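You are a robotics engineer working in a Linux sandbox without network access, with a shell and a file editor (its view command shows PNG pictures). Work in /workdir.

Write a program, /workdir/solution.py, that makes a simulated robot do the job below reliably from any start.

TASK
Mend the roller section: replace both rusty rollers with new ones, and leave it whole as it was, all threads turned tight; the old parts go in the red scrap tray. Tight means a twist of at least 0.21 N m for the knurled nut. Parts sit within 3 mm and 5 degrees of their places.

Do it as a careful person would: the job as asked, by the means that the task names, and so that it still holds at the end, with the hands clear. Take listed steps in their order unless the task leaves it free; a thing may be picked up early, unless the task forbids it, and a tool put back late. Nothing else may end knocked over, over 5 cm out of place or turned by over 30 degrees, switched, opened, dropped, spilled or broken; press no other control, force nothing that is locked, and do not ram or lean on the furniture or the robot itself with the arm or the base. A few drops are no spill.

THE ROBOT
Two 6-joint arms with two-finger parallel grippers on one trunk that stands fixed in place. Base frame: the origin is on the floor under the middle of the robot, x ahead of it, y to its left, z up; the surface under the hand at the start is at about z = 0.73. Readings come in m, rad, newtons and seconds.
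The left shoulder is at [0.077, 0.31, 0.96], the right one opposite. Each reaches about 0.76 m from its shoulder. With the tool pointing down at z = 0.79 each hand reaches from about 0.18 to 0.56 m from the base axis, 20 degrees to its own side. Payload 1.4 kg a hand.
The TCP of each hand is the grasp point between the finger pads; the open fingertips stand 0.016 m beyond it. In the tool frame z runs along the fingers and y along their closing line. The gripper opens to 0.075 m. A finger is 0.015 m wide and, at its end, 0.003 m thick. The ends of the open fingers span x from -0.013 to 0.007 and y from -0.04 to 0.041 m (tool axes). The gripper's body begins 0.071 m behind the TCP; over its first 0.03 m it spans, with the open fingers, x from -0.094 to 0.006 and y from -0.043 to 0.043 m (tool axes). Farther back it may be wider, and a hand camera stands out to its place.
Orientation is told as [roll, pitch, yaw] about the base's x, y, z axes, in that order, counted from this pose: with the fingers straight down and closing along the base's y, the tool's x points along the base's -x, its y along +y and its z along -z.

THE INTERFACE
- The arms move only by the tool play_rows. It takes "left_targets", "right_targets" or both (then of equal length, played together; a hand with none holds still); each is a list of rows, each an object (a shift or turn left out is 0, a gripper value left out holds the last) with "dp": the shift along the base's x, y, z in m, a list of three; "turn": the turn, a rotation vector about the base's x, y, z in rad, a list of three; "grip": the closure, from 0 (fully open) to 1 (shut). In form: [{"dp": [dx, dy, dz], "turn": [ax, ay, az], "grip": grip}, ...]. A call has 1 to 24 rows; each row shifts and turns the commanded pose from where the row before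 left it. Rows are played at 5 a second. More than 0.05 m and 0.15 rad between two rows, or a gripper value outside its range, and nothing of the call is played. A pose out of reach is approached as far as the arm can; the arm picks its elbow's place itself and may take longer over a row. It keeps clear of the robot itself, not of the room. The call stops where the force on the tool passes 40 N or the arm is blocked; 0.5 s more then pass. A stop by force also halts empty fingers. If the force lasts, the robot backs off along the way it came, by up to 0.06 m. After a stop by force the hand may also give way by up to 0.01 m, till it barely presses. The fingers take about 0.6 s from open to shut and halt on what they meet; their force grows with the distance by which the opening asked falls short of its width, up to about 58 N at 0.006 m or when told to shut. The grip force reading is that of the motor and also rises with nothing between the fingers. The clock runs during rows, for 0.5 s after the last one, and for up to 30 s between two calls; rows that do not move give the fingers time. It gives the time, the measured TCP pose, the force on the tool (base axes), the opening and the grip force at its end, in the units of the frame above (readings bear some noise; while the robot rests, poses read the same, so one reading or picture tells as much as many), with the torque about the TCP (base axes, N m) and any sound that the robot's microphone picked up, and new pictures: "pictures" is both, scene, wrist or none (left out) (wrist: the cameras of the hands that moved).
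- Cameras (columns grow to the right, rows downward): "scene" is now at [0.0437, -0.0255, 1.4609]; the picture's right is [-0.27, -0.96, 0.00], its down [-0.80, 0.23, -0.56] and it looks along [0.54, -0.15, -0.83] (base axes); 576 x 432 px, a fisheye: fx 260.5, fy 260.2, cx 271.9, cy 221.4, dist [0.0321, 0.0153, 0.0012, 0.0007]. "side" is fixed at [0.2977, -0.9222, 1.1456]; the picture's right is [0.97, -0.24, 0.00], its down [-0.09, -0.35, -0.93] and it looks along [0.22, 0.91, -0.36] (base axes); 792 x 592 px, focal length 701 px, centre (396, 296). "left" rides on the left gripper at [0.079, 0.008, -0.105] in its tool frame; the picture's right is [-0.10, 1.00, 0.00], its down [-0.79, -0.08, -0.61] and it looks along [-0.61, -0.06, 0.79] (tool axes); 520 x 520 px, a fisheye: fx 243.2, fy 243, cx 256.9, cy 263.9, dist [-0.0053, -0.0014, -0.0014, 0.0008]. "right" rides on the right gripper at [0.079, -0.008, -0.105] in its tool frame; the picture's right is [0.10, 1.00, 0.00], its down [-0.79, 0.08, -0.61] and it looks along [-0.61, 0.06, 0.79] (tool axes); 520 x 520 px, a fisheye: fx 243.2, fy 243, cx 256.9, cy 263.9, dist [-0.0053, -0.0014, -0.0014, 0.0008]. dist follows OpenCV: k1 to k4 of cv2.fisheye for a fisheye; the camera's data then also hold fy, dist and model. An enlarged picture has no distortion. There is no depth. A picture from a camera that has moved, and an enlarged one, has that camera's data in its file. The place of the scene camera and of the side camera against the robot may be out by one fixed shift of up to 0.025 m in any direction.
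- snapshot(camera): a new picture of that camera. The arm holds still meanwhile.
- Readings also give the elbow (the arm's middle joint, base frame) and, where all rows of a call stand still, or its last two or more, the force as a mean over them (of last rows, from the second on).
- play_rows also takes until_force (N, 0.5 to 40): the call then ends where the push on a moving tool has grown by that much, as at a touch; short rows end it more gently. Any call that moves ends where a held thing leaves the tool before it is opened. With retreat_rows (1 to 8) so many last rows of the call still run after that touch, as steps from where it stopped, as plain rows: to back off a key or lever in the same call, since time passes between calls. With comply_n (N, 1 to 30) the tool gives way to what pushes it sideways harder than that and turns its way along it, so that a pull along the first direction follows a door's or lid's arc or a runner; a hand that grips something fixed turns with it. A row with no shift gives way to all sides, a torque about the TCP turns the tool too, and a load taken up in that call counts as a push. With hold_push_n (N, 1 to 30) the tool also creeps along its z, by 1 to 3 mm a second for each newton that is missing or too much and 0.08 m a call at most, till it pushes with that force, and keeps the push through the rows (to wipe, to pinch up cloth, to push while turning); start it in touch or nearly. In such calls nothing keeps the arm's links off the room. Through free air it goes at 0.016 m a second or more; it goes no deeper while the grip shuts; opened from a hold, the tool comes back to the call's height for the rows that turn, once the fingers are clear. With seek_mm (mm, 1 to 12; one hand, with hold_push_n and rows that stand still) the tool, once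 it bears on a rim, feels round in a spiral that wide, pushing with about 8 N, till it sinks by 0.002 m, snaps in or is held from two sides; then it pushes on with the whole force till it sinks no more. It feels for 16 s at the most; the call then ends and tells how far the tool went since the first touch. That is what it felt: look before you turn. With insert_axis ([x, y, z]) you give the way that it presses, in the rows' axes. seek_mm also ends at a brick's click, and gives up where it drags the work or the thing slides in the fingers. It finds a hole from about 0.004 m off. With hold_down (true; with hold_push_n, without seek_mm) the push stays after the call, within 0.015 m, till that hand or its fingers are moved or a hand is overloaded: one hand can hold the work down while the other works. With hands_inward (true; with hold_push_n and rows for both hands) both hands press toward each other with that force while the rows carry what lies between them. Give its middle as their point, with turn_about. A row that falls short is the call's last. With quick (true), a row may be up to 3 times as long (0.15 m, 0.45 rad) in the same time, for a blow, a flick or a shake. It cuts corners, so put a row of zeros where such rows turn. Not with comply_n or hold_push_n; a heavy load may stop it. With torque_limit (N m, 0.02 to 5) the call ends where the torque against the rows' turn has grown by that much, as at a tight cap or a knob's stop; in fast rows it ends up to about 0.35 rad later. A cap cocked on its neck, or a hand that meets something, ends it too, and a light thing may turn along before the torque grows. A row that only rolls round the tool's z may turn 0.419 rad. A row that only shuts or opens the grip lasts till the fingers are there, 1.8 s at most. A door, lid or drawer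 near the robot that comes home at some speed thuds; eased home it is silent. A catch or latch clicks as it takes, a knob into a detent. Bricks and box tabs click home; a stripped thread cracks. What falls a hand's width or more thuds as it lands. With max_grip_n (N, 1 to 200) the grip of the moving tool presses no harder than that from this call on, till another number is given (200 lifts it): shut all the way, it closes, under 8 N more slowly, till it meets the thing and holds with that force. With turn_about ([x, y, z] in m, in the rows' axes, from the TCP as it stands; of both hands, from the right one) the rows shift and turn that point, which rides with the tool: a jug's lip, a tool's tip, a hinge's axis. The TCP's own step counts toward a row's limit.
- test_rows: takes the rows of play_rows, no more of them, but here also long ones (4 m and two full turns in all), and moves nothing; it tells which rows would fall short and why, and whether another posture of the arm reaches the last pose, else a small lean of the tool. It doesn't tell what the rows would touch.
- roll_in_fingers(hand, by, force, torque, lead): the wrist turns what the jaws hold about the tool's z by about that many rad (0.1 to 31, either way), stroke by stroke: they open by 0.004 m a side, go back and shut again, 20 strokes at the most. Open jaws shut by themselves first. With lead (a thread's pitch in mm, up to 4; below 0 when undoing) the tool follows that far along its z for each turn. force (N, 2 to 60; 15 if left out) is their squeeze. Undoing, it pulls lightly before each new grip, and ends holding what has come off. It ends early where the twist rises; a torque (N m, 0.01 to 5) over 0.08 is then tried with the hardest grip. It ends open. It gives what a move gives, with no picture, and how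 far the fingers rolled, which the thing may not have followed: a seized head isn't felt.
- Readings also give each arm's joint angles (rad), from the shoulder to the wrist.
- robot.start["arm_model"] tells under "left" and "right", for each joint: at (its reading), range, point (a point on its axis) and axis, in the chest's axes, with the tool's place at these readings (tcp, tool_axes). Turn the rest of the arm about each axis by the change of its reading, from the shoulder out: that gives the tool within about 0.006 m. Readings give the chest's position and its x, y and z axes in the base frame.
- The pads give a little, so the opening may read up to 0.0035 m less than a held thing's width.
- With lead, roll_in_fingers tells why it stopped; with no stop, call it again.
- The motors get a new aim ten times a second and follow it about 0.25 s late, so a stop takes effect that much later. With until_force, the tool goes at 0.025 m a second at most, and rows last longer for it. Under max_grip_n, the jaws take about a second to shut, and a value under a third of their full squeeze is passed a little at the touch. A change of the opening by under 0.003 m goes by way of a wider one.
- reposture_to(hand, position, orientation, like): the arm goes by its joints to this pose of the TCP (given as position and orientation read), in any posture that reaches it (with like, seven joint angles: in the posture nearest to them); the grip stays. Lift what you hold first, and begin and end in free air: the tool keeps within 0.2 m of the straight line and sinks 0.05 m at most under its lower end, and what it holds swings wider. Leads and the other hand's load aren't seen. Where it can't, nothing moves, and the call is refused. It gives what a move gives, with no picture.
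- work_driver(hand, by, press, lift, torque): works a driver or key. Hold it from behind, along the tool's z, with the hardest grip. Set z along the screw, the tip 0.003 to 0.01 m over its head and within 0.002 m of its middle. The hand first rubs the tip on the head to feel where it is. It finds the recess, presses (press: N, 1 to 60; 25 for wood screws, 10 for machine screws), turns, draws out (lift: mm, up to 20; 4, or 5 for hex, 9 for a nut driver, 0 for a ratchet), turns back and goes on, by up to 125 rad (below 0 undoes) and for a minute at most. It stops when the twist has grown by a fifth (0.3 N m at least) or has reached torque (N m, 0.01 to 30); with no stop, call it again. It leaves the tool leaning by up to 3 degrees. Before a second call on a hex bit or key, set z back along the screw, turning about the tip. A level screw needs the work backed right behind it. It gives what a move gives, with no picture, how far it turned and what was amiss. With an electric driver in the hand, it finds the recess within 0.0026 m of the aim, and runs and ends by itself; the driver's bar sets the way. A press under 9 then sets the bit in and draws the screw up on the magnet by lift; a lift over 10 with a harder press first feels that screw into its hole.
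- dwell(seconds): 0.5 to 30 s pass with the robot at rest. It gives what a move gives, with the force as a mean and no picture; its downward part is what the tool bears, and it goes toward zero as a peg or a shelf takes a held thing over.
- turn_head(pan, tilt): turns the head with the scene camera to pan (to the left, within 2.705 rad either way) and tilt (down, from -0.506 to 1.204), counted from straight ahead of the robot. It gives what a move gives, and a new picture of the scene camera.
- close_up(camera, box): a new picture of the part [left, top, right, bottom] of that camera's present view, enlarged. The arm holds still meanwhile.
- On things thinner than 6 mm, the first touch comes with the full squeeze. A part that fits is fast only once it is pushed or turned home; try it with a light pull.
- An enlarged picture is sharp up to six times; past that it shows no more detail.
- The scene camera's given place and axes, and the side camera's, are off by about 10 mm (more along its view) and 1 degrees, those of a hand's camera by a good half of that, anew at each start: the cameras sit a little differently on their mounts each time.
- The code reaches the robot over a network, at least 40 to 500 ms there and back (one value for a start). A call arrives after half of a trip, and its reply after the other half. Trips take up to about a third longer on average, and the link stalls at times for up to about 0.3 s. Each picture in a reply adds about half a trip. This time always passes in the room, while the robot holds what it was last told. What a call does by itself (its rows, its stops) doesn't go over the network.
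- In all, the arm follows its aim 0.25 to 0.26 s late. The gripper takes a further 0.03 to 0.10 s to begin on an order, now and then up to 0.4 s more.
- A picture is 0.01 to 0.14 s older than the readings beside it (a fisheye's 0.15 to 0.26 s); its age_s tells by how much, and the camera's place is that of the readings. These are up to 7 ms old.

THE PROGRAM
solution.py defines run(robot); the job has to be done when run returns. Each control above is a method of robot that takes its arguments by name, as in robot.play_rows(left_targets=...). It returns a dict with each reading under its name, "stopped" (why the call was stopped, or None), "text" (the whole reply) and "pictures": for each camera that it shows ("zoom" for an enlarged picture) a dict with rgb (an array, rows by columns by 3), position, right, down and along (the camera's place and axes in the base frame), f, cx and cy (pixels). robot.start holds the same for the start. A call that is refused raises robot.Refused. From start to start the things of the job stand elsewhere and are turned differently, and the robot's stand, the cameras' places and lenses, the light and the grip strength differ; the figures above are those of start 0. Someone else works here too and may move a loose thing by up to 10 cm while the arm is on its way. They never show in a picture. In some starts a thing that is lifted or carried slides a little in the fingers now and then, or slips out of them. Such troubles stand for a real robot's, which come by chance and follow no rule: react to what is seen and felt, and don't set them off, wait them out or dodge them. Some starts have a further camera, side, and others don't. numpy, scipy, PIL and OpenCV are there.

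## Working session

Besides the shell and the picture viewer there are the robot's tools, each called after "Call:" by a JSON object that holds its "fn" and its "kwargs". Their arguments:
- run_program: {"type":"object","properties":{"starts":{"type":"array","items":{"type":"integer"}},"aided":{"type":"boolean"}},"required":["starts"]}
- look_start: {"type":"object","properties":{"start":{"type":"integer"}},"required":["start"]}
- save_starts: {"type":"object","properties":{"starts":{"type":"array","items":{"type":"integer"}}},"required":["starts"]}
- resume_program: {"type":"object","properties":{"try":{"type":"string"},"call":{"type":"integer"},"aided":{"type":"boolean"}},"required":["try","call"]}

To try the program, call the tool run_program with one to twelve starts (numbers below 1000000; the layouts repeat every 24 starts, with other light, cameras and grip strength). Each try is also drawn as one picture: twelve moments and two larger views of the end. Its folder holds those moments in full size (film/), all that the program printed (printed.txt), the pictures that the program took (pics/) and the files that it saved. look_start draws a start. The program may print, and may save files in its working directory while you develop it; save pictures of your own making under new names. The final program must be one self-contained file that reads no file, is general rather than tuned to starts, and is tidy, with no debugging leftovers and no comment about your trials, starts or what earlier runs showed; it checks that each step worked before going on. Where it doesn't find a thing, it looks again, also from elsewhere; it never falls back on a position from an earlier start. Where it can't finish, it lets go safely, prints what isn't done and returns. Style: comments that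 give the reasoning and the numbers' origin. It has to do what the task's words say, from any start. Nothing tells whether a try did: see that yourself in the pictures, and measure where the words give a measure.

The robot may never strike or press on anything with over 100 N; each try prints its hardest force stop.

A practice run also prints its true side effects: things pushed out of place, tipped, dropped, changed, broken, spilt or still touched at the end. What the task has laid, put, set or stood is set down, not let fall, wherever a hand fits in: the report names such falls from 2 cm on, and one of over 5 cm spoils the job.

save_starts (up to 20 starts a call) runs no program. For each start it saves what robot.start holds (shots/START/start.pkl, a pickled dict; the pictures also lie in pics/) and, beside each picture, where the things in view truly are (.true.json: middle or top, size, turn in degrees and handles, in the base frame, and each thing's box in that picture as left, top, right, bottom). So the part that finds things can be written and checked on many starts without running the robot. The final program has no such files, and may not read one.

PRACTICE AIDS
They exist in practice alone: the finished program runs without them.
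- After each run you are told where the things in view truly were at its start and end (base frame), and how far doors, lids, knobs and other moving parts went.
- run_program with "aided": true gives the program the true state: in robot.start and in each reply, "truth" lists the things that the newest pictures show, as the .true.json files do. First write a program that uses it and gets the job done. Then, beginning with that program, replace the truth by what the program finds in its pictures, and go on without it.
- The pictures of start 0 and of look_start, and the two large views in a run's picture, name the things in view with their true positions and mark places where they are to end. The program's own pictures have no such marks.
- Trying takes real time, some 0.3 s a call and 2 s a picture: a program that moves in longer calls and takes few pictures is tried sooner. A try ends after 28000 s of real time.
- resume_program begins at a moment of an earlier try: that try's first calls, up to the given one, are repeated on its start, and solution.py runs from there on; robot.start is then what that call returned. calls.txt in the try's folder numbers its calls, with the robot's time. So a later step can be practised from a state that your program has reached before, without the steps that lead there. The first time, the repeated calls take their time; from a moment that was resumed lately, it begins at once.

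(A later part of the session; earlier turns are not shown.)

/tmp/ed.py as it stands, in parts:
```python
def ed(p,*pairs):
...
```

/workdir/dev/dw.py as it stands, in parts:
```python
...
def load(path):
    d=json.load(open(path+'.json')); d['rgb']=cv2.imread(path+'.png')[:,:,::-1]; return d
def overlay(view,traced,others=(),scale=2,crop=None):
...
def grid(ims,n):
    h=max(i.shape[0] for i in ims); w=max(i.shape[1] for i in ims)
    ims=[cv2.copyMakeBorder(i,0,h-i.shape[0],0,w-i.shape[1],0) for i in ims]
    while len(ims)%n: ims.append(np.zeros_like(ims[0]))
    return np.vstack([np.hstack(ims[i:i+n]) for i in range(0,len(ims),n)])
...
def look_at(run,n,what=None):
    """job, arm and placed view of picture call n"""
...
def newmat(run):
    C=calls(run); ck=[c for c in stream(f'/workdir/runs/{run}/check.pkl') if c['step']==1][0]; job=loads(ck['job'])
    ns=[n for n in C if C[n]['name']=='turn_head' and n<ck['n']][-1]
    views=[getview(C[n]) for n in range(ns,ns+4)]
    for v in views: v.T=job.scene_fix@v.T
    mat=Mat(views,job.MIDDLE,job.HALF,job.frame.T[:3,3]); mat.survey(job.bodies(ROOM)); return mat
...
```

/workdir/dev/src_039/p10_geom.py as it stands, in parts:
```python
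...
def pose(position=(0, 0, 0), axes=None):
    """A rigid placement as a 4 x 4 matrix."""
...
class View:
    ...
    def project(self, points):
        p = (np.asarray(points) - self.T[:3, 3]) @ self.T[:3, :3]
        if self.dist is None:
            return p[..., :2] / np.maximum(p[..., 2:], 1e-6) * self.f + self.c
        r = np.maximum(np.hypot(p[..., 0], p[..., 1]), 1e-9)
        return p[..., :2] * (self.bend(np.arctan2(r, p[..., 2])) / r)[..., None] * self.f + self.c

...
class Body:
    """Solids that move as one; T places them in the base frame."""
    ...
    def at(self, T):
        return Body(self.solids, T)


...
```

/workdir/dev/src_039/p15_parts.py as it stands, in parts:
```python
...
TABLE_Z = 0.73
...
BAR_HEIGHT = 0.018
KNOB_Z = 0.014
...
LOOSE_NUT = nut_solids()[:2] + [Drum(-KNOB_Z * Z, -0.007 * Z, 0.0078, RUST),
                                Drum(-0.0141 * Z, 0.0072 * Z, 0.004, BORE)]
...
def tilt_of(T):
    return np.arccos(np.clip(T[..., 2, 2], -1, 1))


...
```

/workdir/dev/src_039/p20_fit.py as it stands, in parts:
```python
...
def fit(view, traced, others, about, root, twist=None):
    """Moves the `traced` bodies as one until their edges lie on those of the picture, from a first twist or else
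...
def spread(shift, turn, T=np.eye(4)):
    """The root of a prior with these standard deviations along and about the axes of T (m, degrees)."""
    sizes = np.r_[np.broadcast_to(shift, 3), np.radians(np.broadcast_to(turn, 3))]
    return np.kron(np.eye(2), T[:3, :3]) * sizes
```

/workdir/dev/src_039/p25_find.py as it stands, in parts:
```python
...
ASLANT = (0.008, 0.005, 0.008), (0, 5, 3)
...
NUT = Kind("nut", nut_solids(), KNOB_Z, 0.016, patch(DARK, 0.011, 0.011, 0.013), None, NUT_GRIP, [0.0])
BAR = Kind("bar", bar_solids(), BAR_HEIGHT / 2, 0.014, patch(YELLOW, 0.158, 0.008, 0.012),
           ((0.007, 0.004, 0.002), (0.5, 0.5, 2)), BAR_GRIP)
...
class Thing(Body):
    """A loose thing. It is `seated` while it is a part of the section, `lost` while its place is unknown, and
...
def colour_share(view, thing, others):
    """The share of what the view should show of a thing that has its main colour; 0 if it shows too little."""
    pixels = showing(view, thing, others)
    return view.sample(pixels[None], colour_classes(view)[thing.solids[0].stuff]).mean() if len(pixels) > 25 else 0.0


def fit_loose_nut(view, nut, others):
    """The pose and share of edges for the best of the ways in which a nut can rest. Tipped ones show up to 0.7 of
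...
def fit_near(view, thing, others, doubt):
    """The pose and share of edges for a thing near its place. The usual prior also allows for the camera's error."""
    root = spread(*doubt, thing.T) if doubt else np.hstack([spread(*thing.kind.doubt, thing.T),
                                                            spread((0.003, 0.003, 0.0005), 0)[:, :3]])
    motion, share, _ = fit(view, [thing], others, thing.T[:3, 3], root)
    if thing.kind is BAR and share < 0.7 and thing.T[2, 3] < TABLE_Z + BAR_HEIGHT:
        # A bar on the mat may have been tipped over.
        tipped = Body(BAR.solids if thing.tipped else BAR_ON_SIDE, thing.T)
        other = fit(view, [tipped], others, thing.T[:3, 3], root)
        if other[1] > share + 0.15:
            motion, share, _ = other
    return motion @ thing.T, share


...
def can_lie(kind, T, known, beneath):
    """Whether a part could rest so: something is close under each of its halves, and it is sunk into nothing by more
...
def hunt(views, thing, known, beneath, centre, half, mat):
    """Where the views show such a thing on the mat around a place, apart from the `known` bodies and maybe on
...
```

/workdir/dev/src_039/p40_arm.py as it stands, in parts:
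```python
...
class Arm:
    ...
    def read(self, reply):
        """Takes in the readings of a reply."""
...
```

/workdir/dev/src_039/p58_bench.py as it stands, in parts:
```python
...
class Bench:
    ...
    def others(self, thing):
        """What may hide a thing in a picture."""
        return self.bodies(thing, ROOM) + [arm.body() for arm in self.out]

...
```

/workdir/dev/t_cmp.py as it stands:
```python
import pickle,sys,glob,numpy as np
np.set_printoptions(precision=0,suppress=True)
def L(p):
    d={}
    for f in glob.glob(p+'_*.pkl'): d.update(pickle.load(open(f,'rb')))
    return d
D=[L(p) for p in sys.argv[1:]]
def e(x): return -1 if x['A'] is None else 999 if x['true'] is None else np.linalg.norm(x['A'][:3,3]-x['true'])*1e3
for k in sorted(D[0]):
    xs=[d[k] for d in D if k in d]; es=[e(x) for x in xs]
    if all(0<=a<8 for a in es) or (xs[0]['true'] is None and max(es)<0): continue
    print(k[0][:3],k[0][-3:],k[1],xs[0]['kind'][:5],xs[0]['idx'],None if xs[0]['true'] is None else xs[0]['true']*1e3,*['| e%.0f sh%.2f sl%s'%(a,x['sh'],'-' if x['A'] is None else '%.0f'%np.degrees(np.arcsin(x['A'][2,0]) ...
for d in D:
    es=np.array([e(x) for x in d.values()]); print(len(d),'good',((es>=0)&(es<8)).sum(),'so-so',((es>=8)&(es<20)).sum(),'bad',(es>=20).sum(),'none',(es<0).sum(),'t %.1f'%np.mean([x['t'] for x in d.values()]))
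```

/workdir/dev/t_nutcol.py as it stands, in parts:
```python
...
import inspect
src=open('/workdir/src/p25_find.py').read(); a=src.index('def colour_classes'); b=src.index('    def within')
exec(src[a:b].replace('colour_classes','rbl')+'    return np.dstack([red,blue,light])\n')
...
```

View /workdir/tmp/sheet.png

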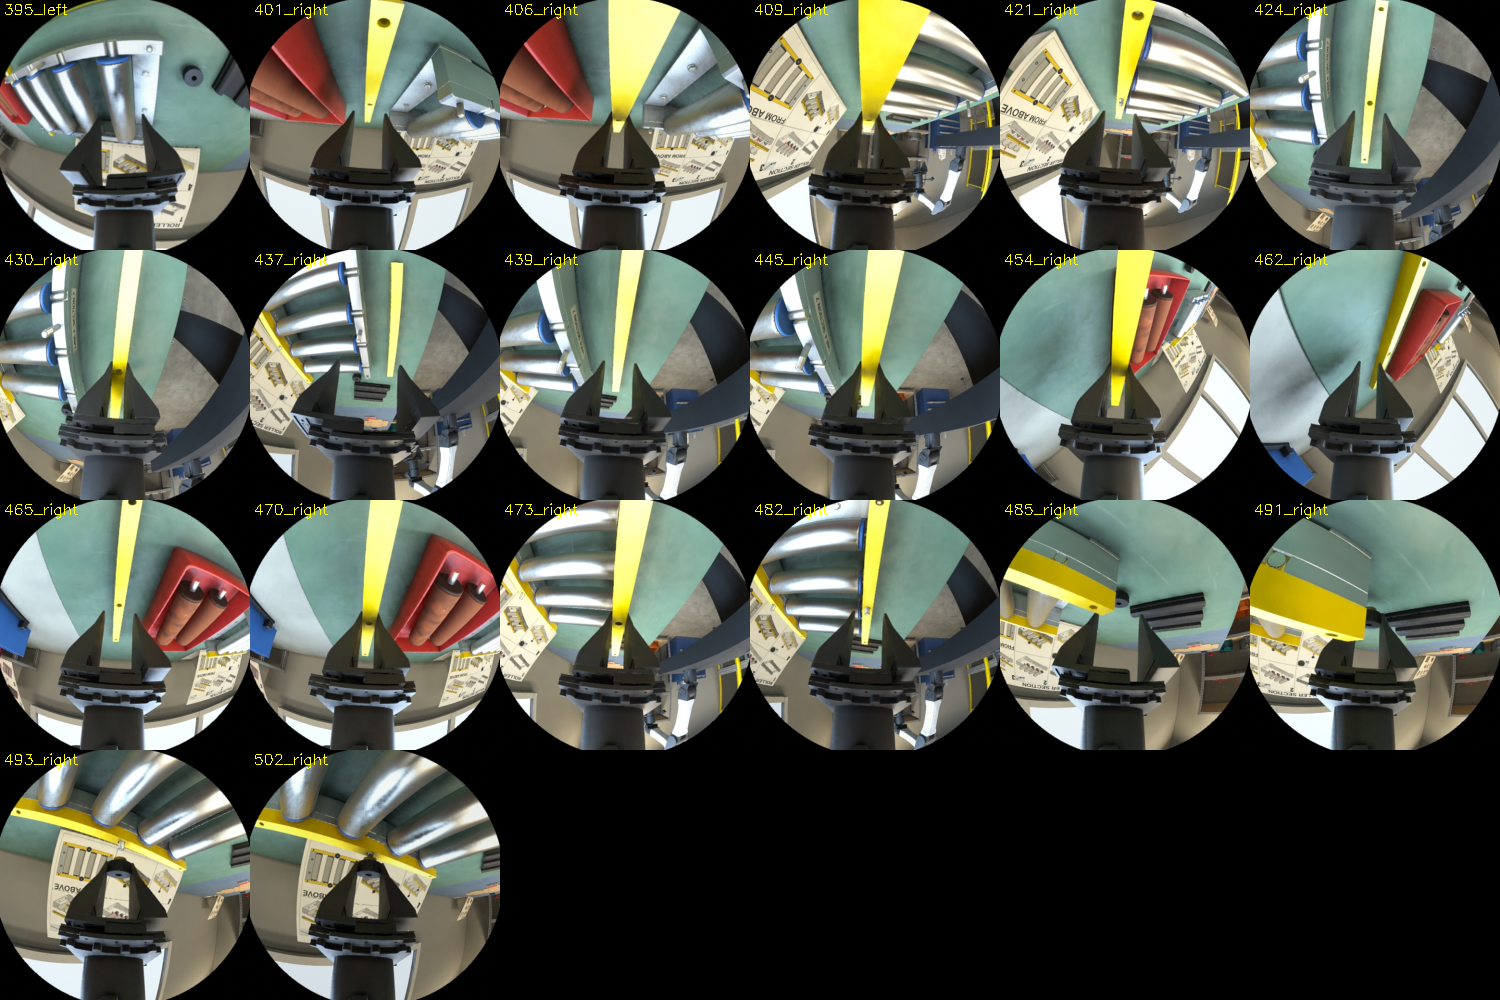

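```bash
cd /workdir && python3 - <<'E'
import cv2,numpy as np,os
L=[('357',n) for n in (199,202,210,215,218,235,242,244,247,261,269,274,286,289,303,305,393,408,435,441,450,462)]+[('353',n) for n in (287,293,298,300,317,319,324,331)]
ims=[]
for s,n in L:
    d=f'runs/039_start{s}/pics'; f=[f for f in os.listdir(d) if f.startswith('%03d'%n) and f.endswith('png')][0]
    im=cv2.resize(cv2.imread(f'{d}/{f}'),(250,250),interpolation=cv2.INTER_AREA); cv2.putText(im,s+' '+f[:5],(3,14),0,0.5,(0,255,255),1); ims.append(im)
cv2.imwrite('tmp/sheet.png',np.vstack([np.hstack(ims[i:i+6]) for i in range(0,30,6)]))
E
sed -n '180,192p;208,214p;360,384p' runs/039_start357/calls.txt | tr '\n' ';'; grep -n "reposture" -B14 -A10 src/p40_arm.py | head -120
python3 - <<'E'
import pickle
for f in ('new_1','new_2','n2_1','n2_2','nut_1','nut_2'):
    d=pickle.load(open(f'/workdir/tmp/{f}.pkl','rb')); print(f,len(d),sorted({k[0] for k in d}))
E
```

```text
180 596.9 s play_rows;181 598.2 s dwell;182 599.6 s dwell;183 600.9 s dwell;184 601.9 s reposture_to;185 604.9 s play_rows;186 606.2 s dwell;187 607.5 s dwell;188 608.8 s dwell;189 609.8 s reposture_to;190 611.2 s play_rows;191 615.9 s play_rows;192 623.5 s play_rows;208 664.7 s play_rows;209 666.0 s dwell;210 667.4 s dwell;211 668.7 s dwell;212 669.8 s reposture_to;213 671.8 s play_rows;214 673.2 s dwell;360 1034.9 s play_rows;361 1037.8 s play_rows;362 1043.4 s play_rows;363 1049.2 s play_rows;364 1052.0 s play_rows;365 1057.6 s play_rows;366 1063.3 s play_rows;367 1066.4 s play_rows;368 1072.1 s play_rows;369 1077.8 s play_rows;370 1080.6 s play_rows;371 1083.5 s play_rows;372 1086.4 s play_rows;373 1092.0 s play_rows;374 1097.7 s play_rows;375 1100.5 s play_rows;376 1103.4 s play_rows;377 1105.4 s play_rows;378 1106.7 s dwell;379 1108.1 s dwell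;380 1109.1 s reposture_to;381 1113.7 s play_rows;382 1117.3 s play_rows;383 1117.6 s snapshot;384 1121.6 s play_rows;196-        for end in range(len(rows), 0, -24)[::-1]:
197-            targets = {self.name + "_targets": rows[max(0, end - 24):end]}
198-            self.read(self.robot.play_rows(**targets, quick=quick, max_grip_n=self.squeeze))
199-            if self.reply["stopped"] or any("out of reach" in key for key in self.reply):
200-                self.sent = None
201-                raise Setback(self.reply["stopped"] or f"the {self.name} arm fell short")
202-
203-    def resume(self):
204-        """After rows were cut short, sets the commanded pose anew to where the arm is."""
205-        self.rest()
206-        q = np.clip(self.q + self.sag(self.q), *self.chain.limits)
207-        T, like = self.chain.forward(q)[0], np.zeros(7)
208-        like[self.chain.used] = q
209-        position, angles = T[:3, 3].round(4), Rotation.from_matrix(T[:3, :3] @ DOWN).as_euler("xyz").round(4)
210:        self.read(self.robot.reposture_to(hand=self.name, position=position.tolist(), orientation=angles.tolist(),
211-                                          like=like.tolist()))
212-        self.sent = pose(position, Rotation.from_euler("xyz", angles).as_matrix() @ DOWN)
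213-
214-    def rest(self):
215-        """Waits for steady readings; they swing for a moment when the hand strains against something fixed."""
216-        for _ in range(4):
217-            before = self.tool
218-            self.read(self.robot.dwell(seconds=0.5))
219-            if miss(before, self.tool, 0.03) < 0.001:
220-                break
new_1 54 ['036_start322', '036_start323', '036_start324', '036_start333']
new_2 49 ['036_start325', '036_start326', '036_start327', '036_start330']
n2_1 54 ['036_start322', '036_start323', '036_start324', '036_start333']
n2_2 49 ['036_start325', '036_start326', '036_start327', '036_start330']
nut_1 39 ['032_start240', '036_start322', '036_start323', '036_start325', '036_start327']
nut_2 78 ['032_start249', '032_start252', '032_start256', '036_start324', '036_start326', '036_start330']
```

View /workdir/tmp/sheet.png

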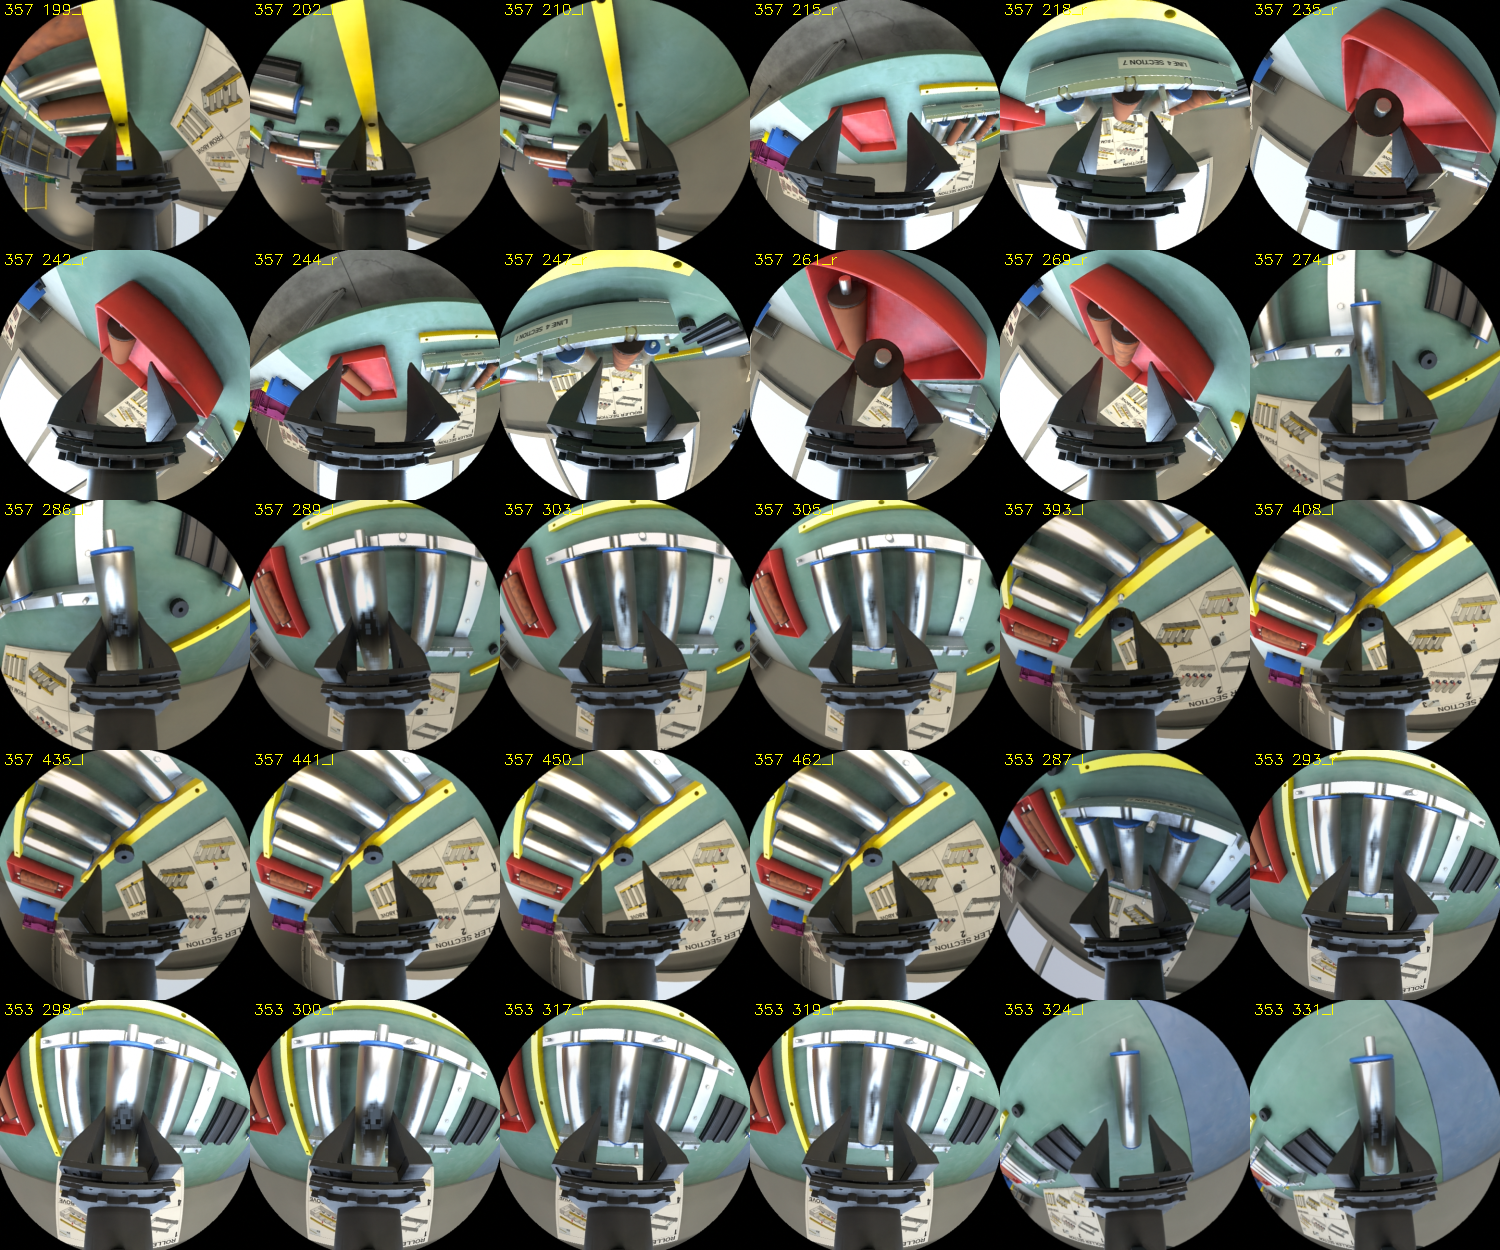

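```bash
cd /workdir && python3 - <<'E'
exec(open('/workdir/dev/ed.py').read())
ed('src/p25_find.py',
"""    if thing.kind is BAR and share < 0.7 and thing.T[2, 3] < TABLE_Z + BAR_HEIGHT:
        # A bar on the mat may have been tipped over.
""","""    if thing.kind is BAR and share < 0.7 and (doubt is ASLANT or thing.T[2, 3] < TABLE_Z + BAR_HEIGHT):
        # A bar that has fallen may have tipped over.
""")
E
python3 tmp/r1.py | tail -22 | grep -v " 0.00 \["
(python3 dev/t_hunt3.py tmp/n3_1.pkl 036_start322 036_start323 036_start324 036_start333 & python3 dev/t_hunt3.py tmp/n3_2.pkl 036_start325 036_start326 036_start327 036_start330; wait); python3 dev/t_cmp.py tmp/n2 tmp/n3
```

```text
0.033 0.59 0.41 [ 564.25 -118.75  772.  ] [ 562.72 -120.1   769.95] [ 0.19  0.96 -0.19] True True
0.033 0.59 0.64 [565.47 -83.77 772.  ] [563.87 -84.64 768.56] [ 0.03  1.   -0.03] False False
0.033 0.59 0.50 [ 564.25 -118.75  772.  ] [ 562.77 -117.4   769.82] [-0.14  0.98  0.13] True False
0.06 0.73 0.99 [533.63 -46.56 799.  ] [525.19 -37.94 805.11] [ 0.03  1.   -0.03] True True
0.06 0.73 0.97 [534.85 -81.54 799.  ] [524.76 -46.83 805.61] [-0.01  1.    0.01] True True
0.06 0.73 0.70 [533.63 -46.56 799.  ] [541.11 -33.44 789.93] [ 0.18  0.97 -0.18] True True
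0.06 0.73 0.99 [532.4  -11.58 799.  ] [525.17 -36.85 805.12] [ 0.03  1.   -0.04] True True
0.06 0.73 0.55 [533.63 -46.56 799.  ] [541.25 -61.32 790.05] [-0.27  0.93  0.25] True True
0.06 0.45 0.43 [ 531.44 -162.5   799.  ] [ 522.   -161.07  808.86] [ 0.02  1.   -0.02] True False
0.06 0.45 0.50 [ 535.1  -127.69  799.  ] [ 522.44 -129.8   808.34] [ 0.03  1.   -0.03] True True
(array([[ 0.03, -1.  ,  0.  ,  0.53],
       [ 1.  ,  0.03,  0.03, -0.04],
       [-0.03, -0.  ,  1.  ,  0.81],
       [ 0.  ,  0.  ,  0.  ,  1.  ]]), np.float64(0.9937106918229095))
036 322 222 rusty 3 [ 19. -34.  46.] | e19 sh0.80 sl13 | e19 sh0.80 sl13
036 322 404 nut 7 [118. 101.  10.] | e-1 sh0.00 sl- | e156 sh0.49 sl-49
036 322 406 nut 7 [118. 101.  10.] | e159 sh0.35 sl-0 | e160 sh0.46 sl-49
036 322 422 nut 7 [118. 101.  10.] | e155 sh0.67 sl-0 | e155 sh0.67 sl0
036 322 442 nut 7 [118. 101.  10.] | e-1 sh0.00 sl- | e-1 sh0.00 sl-
036 322 444 nut 7 [118. 101.  10.] | e-1 sh0.00 sl- | e-1 sh0.00 sl-
036 322 446 nut 7 [118. 101.  10.] | e154 sh0.70 sl1 | e154 sh0.70 sl-1
036 322 451 nut 7 [118. 101.  10.] | e-1 sh0.00 sl- | e-1 sh0.00 sl-
036 322 453 nut 7 [118. 101.  10.] | e-1 sh0.00 sl- | e-1 sh0.00 sl-
036 322 455 nut 7 [118. 101.  10.] | e-1 sh0.00 sl- | e-1 sh0.00 sl-
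036 322 464 nut 7 [118. 101.  10.] | e-1 sh0.00 sl- | e-1 sh0.00 sl-
036 322 466 nut 7 [118. 101.  10.] | e-1 sh0.00 sl- | e-1 sh0.00 sl-
036 322 468 nut 7 [118. 101.  10.] | e-1 sh0.00 sl- | e-1 sh0.00 sl-
036 322 470 nut 7 [118. 101.  10.] | e-1 sh0.00 sl- | e-1 sh0.00 sl-
036 322 473 nut 7 [118. 101.  10.] | e-1 sh0.00 sl- | e-1 sh0.00 sl-
036 322 475 nut 7 [118. 101.  10.] | e-1 sh0.00 sl- | e-1 sh0.00 sl-
036 322 478 nut 7 [118. 101.  10.] | e-1 sh0.00 sl- | e-1 sh0.00 sl-
036 322 480 nut 7 [118. 101.  10.] | e-1 sh0.00 sl- | e-1 sh0.00 sl-
036 323 338 new r 11 [-18. -61.  47.] | e-1 sh0.00 sl- | e-1 sh0.00 sl-
036 323 340 new r 11 [-18. -61.  47.] | e-1 sh0.00 sl- | e-1 sh0.00 sl-
036 323 342 new r 11 [-18. -61.  47.] | e17 sh0.69 sl9 | e17 sh0.69 sl9
036 324 228 rusty 3 [ 19. -28.  46.] | e-1 sh0.00 sl- | e-1 sh0.00 sl-
036 324 330 new r 11 [-46. 357.  40.] | e8 sh0.56 sl2 | e8 sh0.56 sl2
036 325 254 new r 11 [-56. -15.  58.] | e-1 sh0.00 sl- | e-1 sh0.00 sl-
036 326 171 bar 5 [77. -1. 72.] | e124 sh0.71 sl0 | e1 sh1.00 sl-0
036 326 189 rusty 1 [ -4. -69.  63.] | e-1 sh0.00 sl- | e-1 sh0.00 sl-
036 326 461 nut 7 [117. -99.  10.] | e-1 sh0.00 sl- | e-1 sh0.00 sl-
036 326 469 nut 7 [117. -99.  10.] | e4 sh0.81 sl-0 | e-1 sh0.00 sl-
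036 326 475 nut 7 [117. -99.  10.] | e-1 sh0.00 sl- | e-1 sh0.00 sl-
036 326 477 nut 7 [117. -99.  10.] | e-1 sh0.00 sl- | e-1 sh0.00 sl-
036 326 479 nut 7 [117. -99.  10.] | e4 sh0.78 sl-0 | e-1 sh0.00 sl-
036 326 485 nut 7 [117. -99.  10.] | e-1 sh0.00 sl- | e-1 sh0.00 sl-
036 326 487 nut 7 [117. -99.  10.] | e4 sh0.81 sl0 | e-1 sh0.00 sl-
036 326 493 nut 7 [117. -99.  10.] | e4 sh0.84 sl0 | e-1 sh0.00 sl-
036 326 499 nut 7 [117. -99.  10.] | e-1 sh0.00 sl- | e-1 sh0.00 sl-
036 326 501 nut 7 [117. -99.  10.] | e-1 sh0.00 sl- | e-1 sh0.00 sl-
036 326 503 nut 7 [117. -99.  10.] | e4 sh0.81 sl-0 | e-1 sh0.00 sl-
036 326 509 nut 7 [117. -99.  10.] | e-1 sh0.00 sl- | e-1 sh0.00 sl-
036 326 511 nut 7 [117. -99.  10.] | e4 sh0.75 sl0 | e-1 sh0.00 sl-
036 326 517 nut 7 [117. -99.  10.] | e4 sh0.78 sl-0 | e-1 sh0.00 sl-
036 326 523 nut 7 [117. -99.  10.] | e-1 sh0.00 sl- | e-1 sh0.00 sl-
036 326 525 nut 7 [117. -99.  10.] | e-1 sh0.00 sl- | e-1 sh0.00 sl-
036 326 527 nut 7 [117. -99.  10.] | e4 sh0.84 sl0 | e-1 sh0.00 sl-
036 330 442 nut 7 [ -14. -232.   13.] | e-1 sh0.00 sl- | e123 sh0.49 sl-90
036 333 198 rusty 1 [ -30. -391.   24.] | e9 sh0.48 sl1 | e9 sh0.48 sl1
036 333 200 rusty 1 [ -30. -391.   24.] | e-1 sh0.00 sl- | e-1 sh0.00 sl-
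036 333 202 rusty 1 [ -30. -391.   24.] | e26 sh0.00 sl-0 | e26 sh0.00 sl-0
103 good 64 so-so 4 bad 5 none 30 t 3.3
103 good 57 so-so 4 bad 6 none 36 t 3.6
```

```bash
cd /workdir && cat src/p55_nut.py; cat dev/s.sh dev/f.sh; dev/s.sh 032 | grep -i nut | cut -c1-200 | head -20;  dev/s.sh 036 | grep -i nut | cut -c1-200 | head -20
```

```text
# ---- Turning a nut ----

# The studs are M8 with the standard pitch; a nut is free once it has risen by 7.5 mm.
THREAD_PITCH = 0.00125
THREAD_TURNS = 6
# The twist grows by about 0.9 N m for each radian past the seat. The joints' friction adds up to 0.15 N m to its
# reading, so this reading leaves a good margin over the 0.21 N m asked for.
TIGHT_READING = 0.37


class Wrench:
    """Turns a nut about its stud, stroke by stroke, within a window of headings."""

    def __init__(self, arm, nut, grasp, window):
        self.arm, self.nut, self.grasp = arm, nut, grasp
        self.first, self.last = window
        self.middle = np.mean(window)
        self.centre, self.turns = nut.home[:3, 3].copy(), 0.0
        self.gauge()

    def gauge(self):
        """Takes the number of turns that the nut is off its seat from its height."""
        self.turns = np.clip((self.nut.T[2, 3] - self.nut.home[2, 3]) / THREAD_PITCH, 0, THREAD_TURNS)

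    def nut_at(self, angle, turns):
        return pose(self.centre + np.clip(turns, 0, THREAD_TURNS) * THREAD_PITCH * Z, rot(Z * angle))

    @property
    def angle(self):
        return self.middle + wrap(heading((self.arm.tool @ inv(self.grasp))[:3, 0]) - self.middle)

    def arc(self, end, pitched, sink=0.0):
        """Postures from here to a heading, which follow the thread if `pitched`. A leaning hand swings the whole
        arm, so it takes smaller steps."""
        start, step = self.angle, 0.36 / (1 + 2 * np.arccos(-self.grasp[2, 2]))
        poses = np.array([self.nut_at(a, self.turns + pitched * (a - start) / (2 * np.pi)) @ self.grasp
                          for a in np.linspace(start, end, 2 + int(abs(end - start) / step))])
        poses[1:, 2, 3] -= sink
        return [self.arm.cal.angles(T) for T in poses]

    def swing(self, end):
        """Opens the fingers and takes them around the knob to a heading. The knob is 14 mm high and a pad 13 mm
        wide, so they must end up within 4 mm of their place."""
        postures = self.arc(end, False)
        self.arm.follow(postures[:1] * 2 + postures, 1, NUT_GRIP.opening, free=False, quick=True)
        self.arm.settle(self.nut_at(end, self.turns) @ self.grasp, 0.004, 0.0)

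    def stroke(self, end, sink=0.0):
        """Grips the knob and turns the hand to a heading. A nut that is tight slips in the fingers."""
        start, postures = self.angle, self.arc(end, True, sink)
        wait = 3 if self.arm.width > NUT_GRIP.size + 0.003 else 0
        self.arm.follow([self.arm.posture] * wait + postures[1:], 2, 0.0, free=False, quick=True)
        self.turns += (self.angle - start) / (2 * np.pi)
        self.nut.T = self.nut_at(0, self.turns)
        if not NUT_GRIP.fits(self.arm.width):
            raise Setback("the fingers lost the nut")

    def comes_off(self):
        """A light pull: the soft arm gives 5 to 25 N if the nut stays. If it comes, the hand now carries it."""
        arm = self.arm
        arm.rest()
        before = arm.tool
        for T in (raised(before, 0.022), before):
            arm.glide(T, 0.04, free=False, rest=1)
            arm.rest()
            if arm.tool[2, 3] - before[2, 3] > 0.006:
                self.nut.T, self.nut.seated = arm.tool @ inv(self.grasp), False
                arm.carry(self.nut)
                return True
        return False

    def undo(self):
        """Unscrews the nut. Near the thread's end the fingers open only after a pull has shown that it holds, and
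        the strokes end in the middle of the window, where the arm is the least outstretched."""
        loose = THREAD_TURNS - 0.5
        while self.turns < 2 * THREAD_TURNS:
            self.swing(self.first)
            self.stroke(self.last if self.turns + (self.last - self.first) / (2 * np.pi) < loose else self.middle)
            if self.turns > loose and self.comes_off():
                return
        raise Setback("the nut does not come off")

    def twist(self):
        return self.arm.reply[self.arm.name + "_torque"][2]

    def do_up(self):
        """Runs the nut down, pressing a little at first so that it catches the thread. Its last turn goes in small
        steps, since fingers that turn on around a tight knob soon roll off it."""
        while self.turns > -2:
            if self.turns > 1.1:
                self.stroke(max(self.first, self.angle - 2 * np.pi * (self.turns - 1)),
                            sink=0.004 * (self.turns > THREAD_TURNS - 1.2))
            while self.turns <= 1.1 and self.angle > self.first + 0.1:
                self.stroke(max(self.first, self.angle - 0.2))
                if self.twist() > TIGHT_READING:
                    self.arm.rest()
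                    if self.twist() > TIGHT_READING:
                        return
            self.swing(self.last)
        raise Setback("the nut does not get tight")
#!/bin/bash
# setbacks of a batch
for r in /workdir/runs/$1_*; do echo "== ${r##*start}: $(awk '/STEP/{s=$4} /SETBACK|CHANGE|GIVEUP|Traceback/{n=substr($1,2); $1="";$2=""; t=substr($0,3,70); sub(/SETBACK (the )?/,"",t); if($3=="CHANGE")t="CHANGE "$4; t=substr(t,1,42); if(t==l)printf "+"; else printf " | s%s@%s %s",s,n,t; l=t}' $r/out.txt)"; done
f () 
{ 
    awk -v a="STEP $2 " -v b="STEP $(($2+1)) " 'index($0,a){p=1} index($0,b){p=0} p' runs/$1/out.txt | grep -v -e 'look . placed' | sed -e 's/drift/d/' -e 's/tilt(true)/t/' -e 's/  */ /g' -e 's/\[ /[/g' -e 's/^\[\([0-9]*\) [0-9]*\]/\1/' | cut -c1-${W:-125}
}
== 244:  | s8@174 nut is not where it was | s10@218 bar sticks | s10@229 stopped in row 5 (right hand): the held th | s10@251 stopped in row 5 (right hand): the arm was | s10@258 stopped in row 9 (rig
== 245:  | s10@162 fingers did not get around the bar | s11@195 CHANGE nut | s17@348 nut has been moved
== 247:  | s18@363 nut has been moved
== 250:  | s8@76 GIVEUP taking the nuts off a nut is out of
== 322:  | s7@68 CHANGE new+ | s8@123 CHANGE cradle | s9@141 injected slip+++ | s18@399 no way was found to move the nut | s18@411 fingers did not close on the nut | s18@418 CHANGE cradle | s18@418 nu
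== 323:  | s8@111 fingers lost the nut+++ | s13@321 injected slip | s13@347 new roller is not where it was | s13@392 new roller did not find its seat | s14@442 injected slip | s14@481 new roller did n
== 324:  | s8@142 CHANGE cradle | s10@181 stopped in row 11 (left hand): the held th | s12@223 injected slip+++ | s17@432 CHANGE cradle | s17@443 nut does not show in the fingers as it sho | s18@468 C
== 325:  | s9@159 injected slip | s13@226 stopped in row 11 (right hand): the held t | s13@246 injected slip | s13@259 fingers did not get around the new roller | s13@265 CHANGE nut | s13@271 fingers 
== 326:  | s10@150 stopped in row 8 (right hand): the held th | s10@164 injected slip+ | s12@214 fingers did not get around the rusty rolle+ | s13@253 CHANGE cradle | s13@269 injected slip+ | s14@351 
== 327:  | s12@227 fingers did not get around the rusty rolle | s13@260 injected slip | s15@338 CHANGE rusty | s15@344 injected slip | s17@413 nut does not show in the fingers as it sho | s17@422 CHAN
== 330:  | s10@194 injected slip+ | s12@265 stopped in row 11 (right hand): the held t | s14@332 injected slip+ | s17@430 CHANGE nut | s17@438 nut is not where it was | s18@478 nut has been moved | s1
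```

```bash
cd /workdir && cat > tmp/r3.py <<'E'
exec(open('/workdir/dev/dw.py').read())
ims=[]
for run,n,p in (('036_start326',469,(117,-99,10)),('036_start326',487,(117,-99,10)),('036_start322',404,None),('036_start330',442,None)):
    job,arm,v=look_at(run,n); job.mat=newmat(run); job.out=[arm]; th=job.things[7]
    if p is None: T=job.hunt(th,[v],th.T[:3,3],0.35)[0]; T=pose((*T[:2,3],TABLE_Z+KNOB_Z))
    else: T=job.frame.T@pose((p[0]/1e3,p[1]/1e3,KNOB_Z))
    oth=job.others(th)
    root=spread((0.005,0.005,0.002),(1,1,0))
    a=fit(v,[Body(LOOSE_NUT,T)],oth,T[:3,3],root); b=fit(v,[Body(NUT.solids,T)],oth,T[:3,3],root)
    T2,s=fit_loose_nut(v,Thing(NUT,T),oth)
    print(run,n,'loose',a[1],'plain',b[1],'best',s,np.degrees(tilt_of(T2)),colour_share(v,th.at(T2),oth),can_lie(NUT,T2,oth,[]),T2[:3,3]-T[:3,3])
    q=v.project(T[:3,3]).astype(int); c=(q[0]-35,q[1]-35,q[0]+35,q[1]+35)
    ims+=[overlay(v,[Body(LOOSE_NUT,a[0]@T)],oth,4,c),overlay(v,[Body(LOOSE_NUT,T2)],oth,4,c)]
cv2.imwrite('tmp/o.png',grid(ims,4))
E
python3 tmp/r3.py; cat tmp/t8.py; . dev/f.sh; W=150 f 036_start323 8 | head -60
```

```text
036_start326 469 loose 0.5895267689586025 plain 0.7436891315987132 best 0.5895267491408603 0.004456299580111698 0.41456044 True [ 0. -0. -0.]
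036_start326 487 loose 0.5396399274228291 plain 0.8129520280865336 best 0.6179417663391724 48.99409238620602 0.32002944 True [ 0. -0.  0.]
036_start322 404 loose 0.28342908326410277 plain 0.39081507419414807 best 0.4876010151550897 49.00511320855972 0.9732511 True [-0. -0.  0.]
036_start330 442 loose 0.40401591835071227 plain 0.518609154449035 best 0.5343436608591632 49.00545845943716 0.81540406 True [0. 0. 0.]
exec(open('/workdir/dev/dw.py').read())
import collections
out=[]; rng=np.random.default_rng(0)
for run in sys.argv[1:]:
    C=calls(run); F=[c for c in stream(f'/workdir/runs/{run}/check.pkl')][-1]['F']
    if F is None: continue
    for s in states(run):
        if s['what'] not in ('located','grasp'): continue
        n=s['n']; job=loads(s['job']); arm=[a for a in job.arms if a.name==s['arm']][0]; job.out=[arm]
        if not C[n]['pics']: continue
        v=getview(C[n]); arm.place(v)
        for x in C[n]['r'].get('truth',[]):
            if x['name']!='knurled nut' or x['centre'][2]>0.747: continue
            p=apply(job.frame.T@inv(F),x['centre']); d=np.linalg.norm(p-v.T[:3,3]); tilt=x.get('tilt',0)
            if d>0.36 or not v.shows(v.project(p),20): continue
            nut=min(job.all_of(NUT),key=lambda t:np.linalg.norm(t.T[:3,3]-p)); o=job.others(nut); t=Thing(NUT,pose((p[0],p[1],TABLE_Z+KNOB_Z)+rng.normal(size=3)*(0.003,0.003,0)))
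            if len(showing(v,t,o))<120 or unit(p-v.T[:3,3])[2]>-0.42: continue
            T,sh=refine(v,t,o); out.append((run[-3:],n,round(tilt/45)*45,d,round(np.degrees(tilt_of(T))/45)*45,sh,np.linalg.norm((T[:3,3]-p)[:2])))
print(sorted(collections.Counter((o[2],'near' if o[3]<0.21 else 'far',o[4] if o[5] else -1,bool(o[5]>0.65)) for o in out).items()))
print('upright near share',np.percentile([o[5] for o in out if o[2]==0 and o[3]<0.21],[0,5,50]),'err',np.percentile([o[6]*1e3 for o in out if o[2]==0 and o[3]<0.21],[50,95,100]))
print([(o[0],o[1],o[4],round(float(o[3]),2),round(float(o[5]),2)) for o in out if o[2]==0 and (o[4] or not o[5])])
81 STEP 8 take_off nut cpu 43
81 turn[r lean28 win130]
83 locate nut 81 [93.1 -0.2 81.8 0. 0. ] moved [0.1 -0.2 -0.2 -0. -0. 0. ] err [0.1 -0.2 3.8] yaw 0.0 t 0.0
84 reach True [-1.7 -0.4 -0. -0.1 0.1 -0.1]
87 stroke 0.36 w 28.9 G 59.1 Tz -0.04 F [6.5, 1.4, 3.8] at [-1.3 -2.5 -11.1]
91 stroke 0.71 w 26.7 G 59.6 Tz -0.07 F [0.4, -0.7, 0.3] at [-6.3 -0. -1.3]
98 stroke 1.07 w 26.6 G 59.1 Tz -0.11 F [1.6, 0.6, -0.5] at [-7.5 -5.9 -19.2]
103 stroke 1.43 w 27.1 G 58.8 Tz -0.04 F [5.8, 1.3, 0.3] at [-4.6 -4.3 -14.6]
107 stroke 1.79 w 26.7 G 56.5 Tz -0.05 F [8.4, 2.7, 3.5] at [-3.3 -4.1 -10.8]
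111 SETBACK the fingers lost the nut
115 turn[r lean28 win130]
117 locate nut 72 [93. -0.1 84.3 -0.5 0. ] moved [0. -0.1 -0.4 -0. -0. 0. ] err [0. -0.1 3.3] yaw 0.0 t 0.0
118 reach True [-1. 0.5 -0.3 0. 0.1 -0.1]
122 stroke 2.19 w 27.4 G 59.1 Tz -0.08 F [1.9, 0.5, 0.2] at [-15.4 -8.6 -26.6]
126 stroke 2.55 w 26.7 G 58.0 Tz -0.06 F [8.9, 3.0, 6.4] at [-3. 2.2 5.1]
131 stroke 2.90 w 27.0 G 59.0 Tz -0.1 F [4.1, 1.6, 0.1] at [-8. -3.1 -17. ]
136 stroke 3.26 w 27.0 G 58.9 Tz -0.1 F [-0.6, 1.0, 0.3] at [-17.1 -10.5 -23.2]
140 stroke 3.62 w 27.4 G 58.9 Tz -0.07 F [-0.4, 1.3, 0.1] at [-7.5 0.2 -2.8]
144 stroke 3.98 w 28.0 G 58.9 Tz -0.05 F [2.6, 2.1, 0.4] at [-12.9 -6.2 -18.6]
148 SETBACK the fingers lost the nut
152 turn[r lean28 win130]
154 locate nut 85 [93.1 -0.2 87.1 -0.5 -0. ] moved [0.1 -0.2 -0.3 -0. 0. 0. ] err [0.1 -0.2 4.1] yaw 0.0 t 0.0
158 reach True [2.2 1.1 1.5 0.1 -0.3 -0.1]
160 stroke 4.46 w 28.4 G 58.8 Tz -0.09 F [6.2, 1.1, 3.9] at [-11.1 -1.9 -1.4]
163 stroke 4.82 w 28.6 G 58.9 Tz 0.01 F [8.5, 1.5, 4.2] at [-8.5 -2.7 -4.6]
167 stroke 5.18 w 28.1 G 56.2 Tz -0.01 F [5.2, 1.8, 0.6] at [-12.5 -7.5 -19. ]
170 SETBACK the fingers lost the nut
173 turn[r lean28 win130]
175 locate nut 79 [93.1 -0.2 88.4 -0.5 -0. ] moved [0.1 -0.2 -0.3 -0. 0. 0. ] err [0.1 -0.2 3.4] yaw 0.0 t 0.0
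176 reach True [-1.5 -0.3 -1.2 -0.2 0.2 -0.1]
180 stroke 5.33 w 27.1 G 59.1 Tz 0.0 F [-3.4, -0.8, 0.0] at [-0.9 -0.6 8.2]
183 stroke 5.51 w 28.8 G 59.1 Tz -0.05 F [-3.4, -1.1, -1.1] at [-2.9 -1.4 2.2]
188 pull False 0.4 mm -11 N; 0.1 mm -0 N;
191 stroke 5.69 w 26.6 G 59.4 Tz -0.08 F [0.7, 0.3, -0.1] at [-1.1 -0.7 4.9]
196 pull False 0.4 mm -13 N; 0.3 mm 0 N;
199 stroke 5.87 w 28.6 G 57.4 Tz 0.0 F [-1.8, -0.1, 0.2] at [-0.2 -0.4 6.6]
204 pull False 0.5 mm -11 N; 0.3 mm -0 N;
206 SETBACK the fingers lost the nut
210 turn[r lean28 win130]
212 locate nut 77 [93.1 -0.2 89.4 -0.5 0. ] moved [0.1 -0.2 -0.1 -0. -0. 0. ] err [0.1 -0.2 3.4] yaw 0.0 t 0.0
216 reach True [2.5 2.1 3. -0.1 -0.3 -0.1]
220 stroke 6.13 w 29.0 G 58.9 Tz -0.04 F [0.8, 0.6, 0.1] at [-2.7 -1. 2.5]
223 pull True 7.7 mm -3 N;
224 grasp nut 46/53 w 29.0 [87.9 -2.7 97.1 22.6 0.9] slid [-4.5 0.1 -3.6 -0. -3.7 0. ] err [-1.1 -0.7 3.1] yaw 0.0 t 2.0
227 grasp nut 65/56 w 29.0 [49.2 -205.2 35.7 52.5 -1.3] slid [-1.8 0. 0.3 0. 1.2 -0. ] err [-0.8 -1.2 3.7] yaw 0.0 t 3.0
233 lower True [47.8 -207.2 15.4 52.6 0.2] F [-0.5, -0.3, 7.1]
236 locate nut 52/23/0/40/45/38/19/17/27/55/55 [48.5 -207.5 15. 52.6 0.2] moved [0.7 -0.3 -0.4 -0. 0. 0. ] err [-0.5 -1.5 5. ] yaw 0.0 t 0.0
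```

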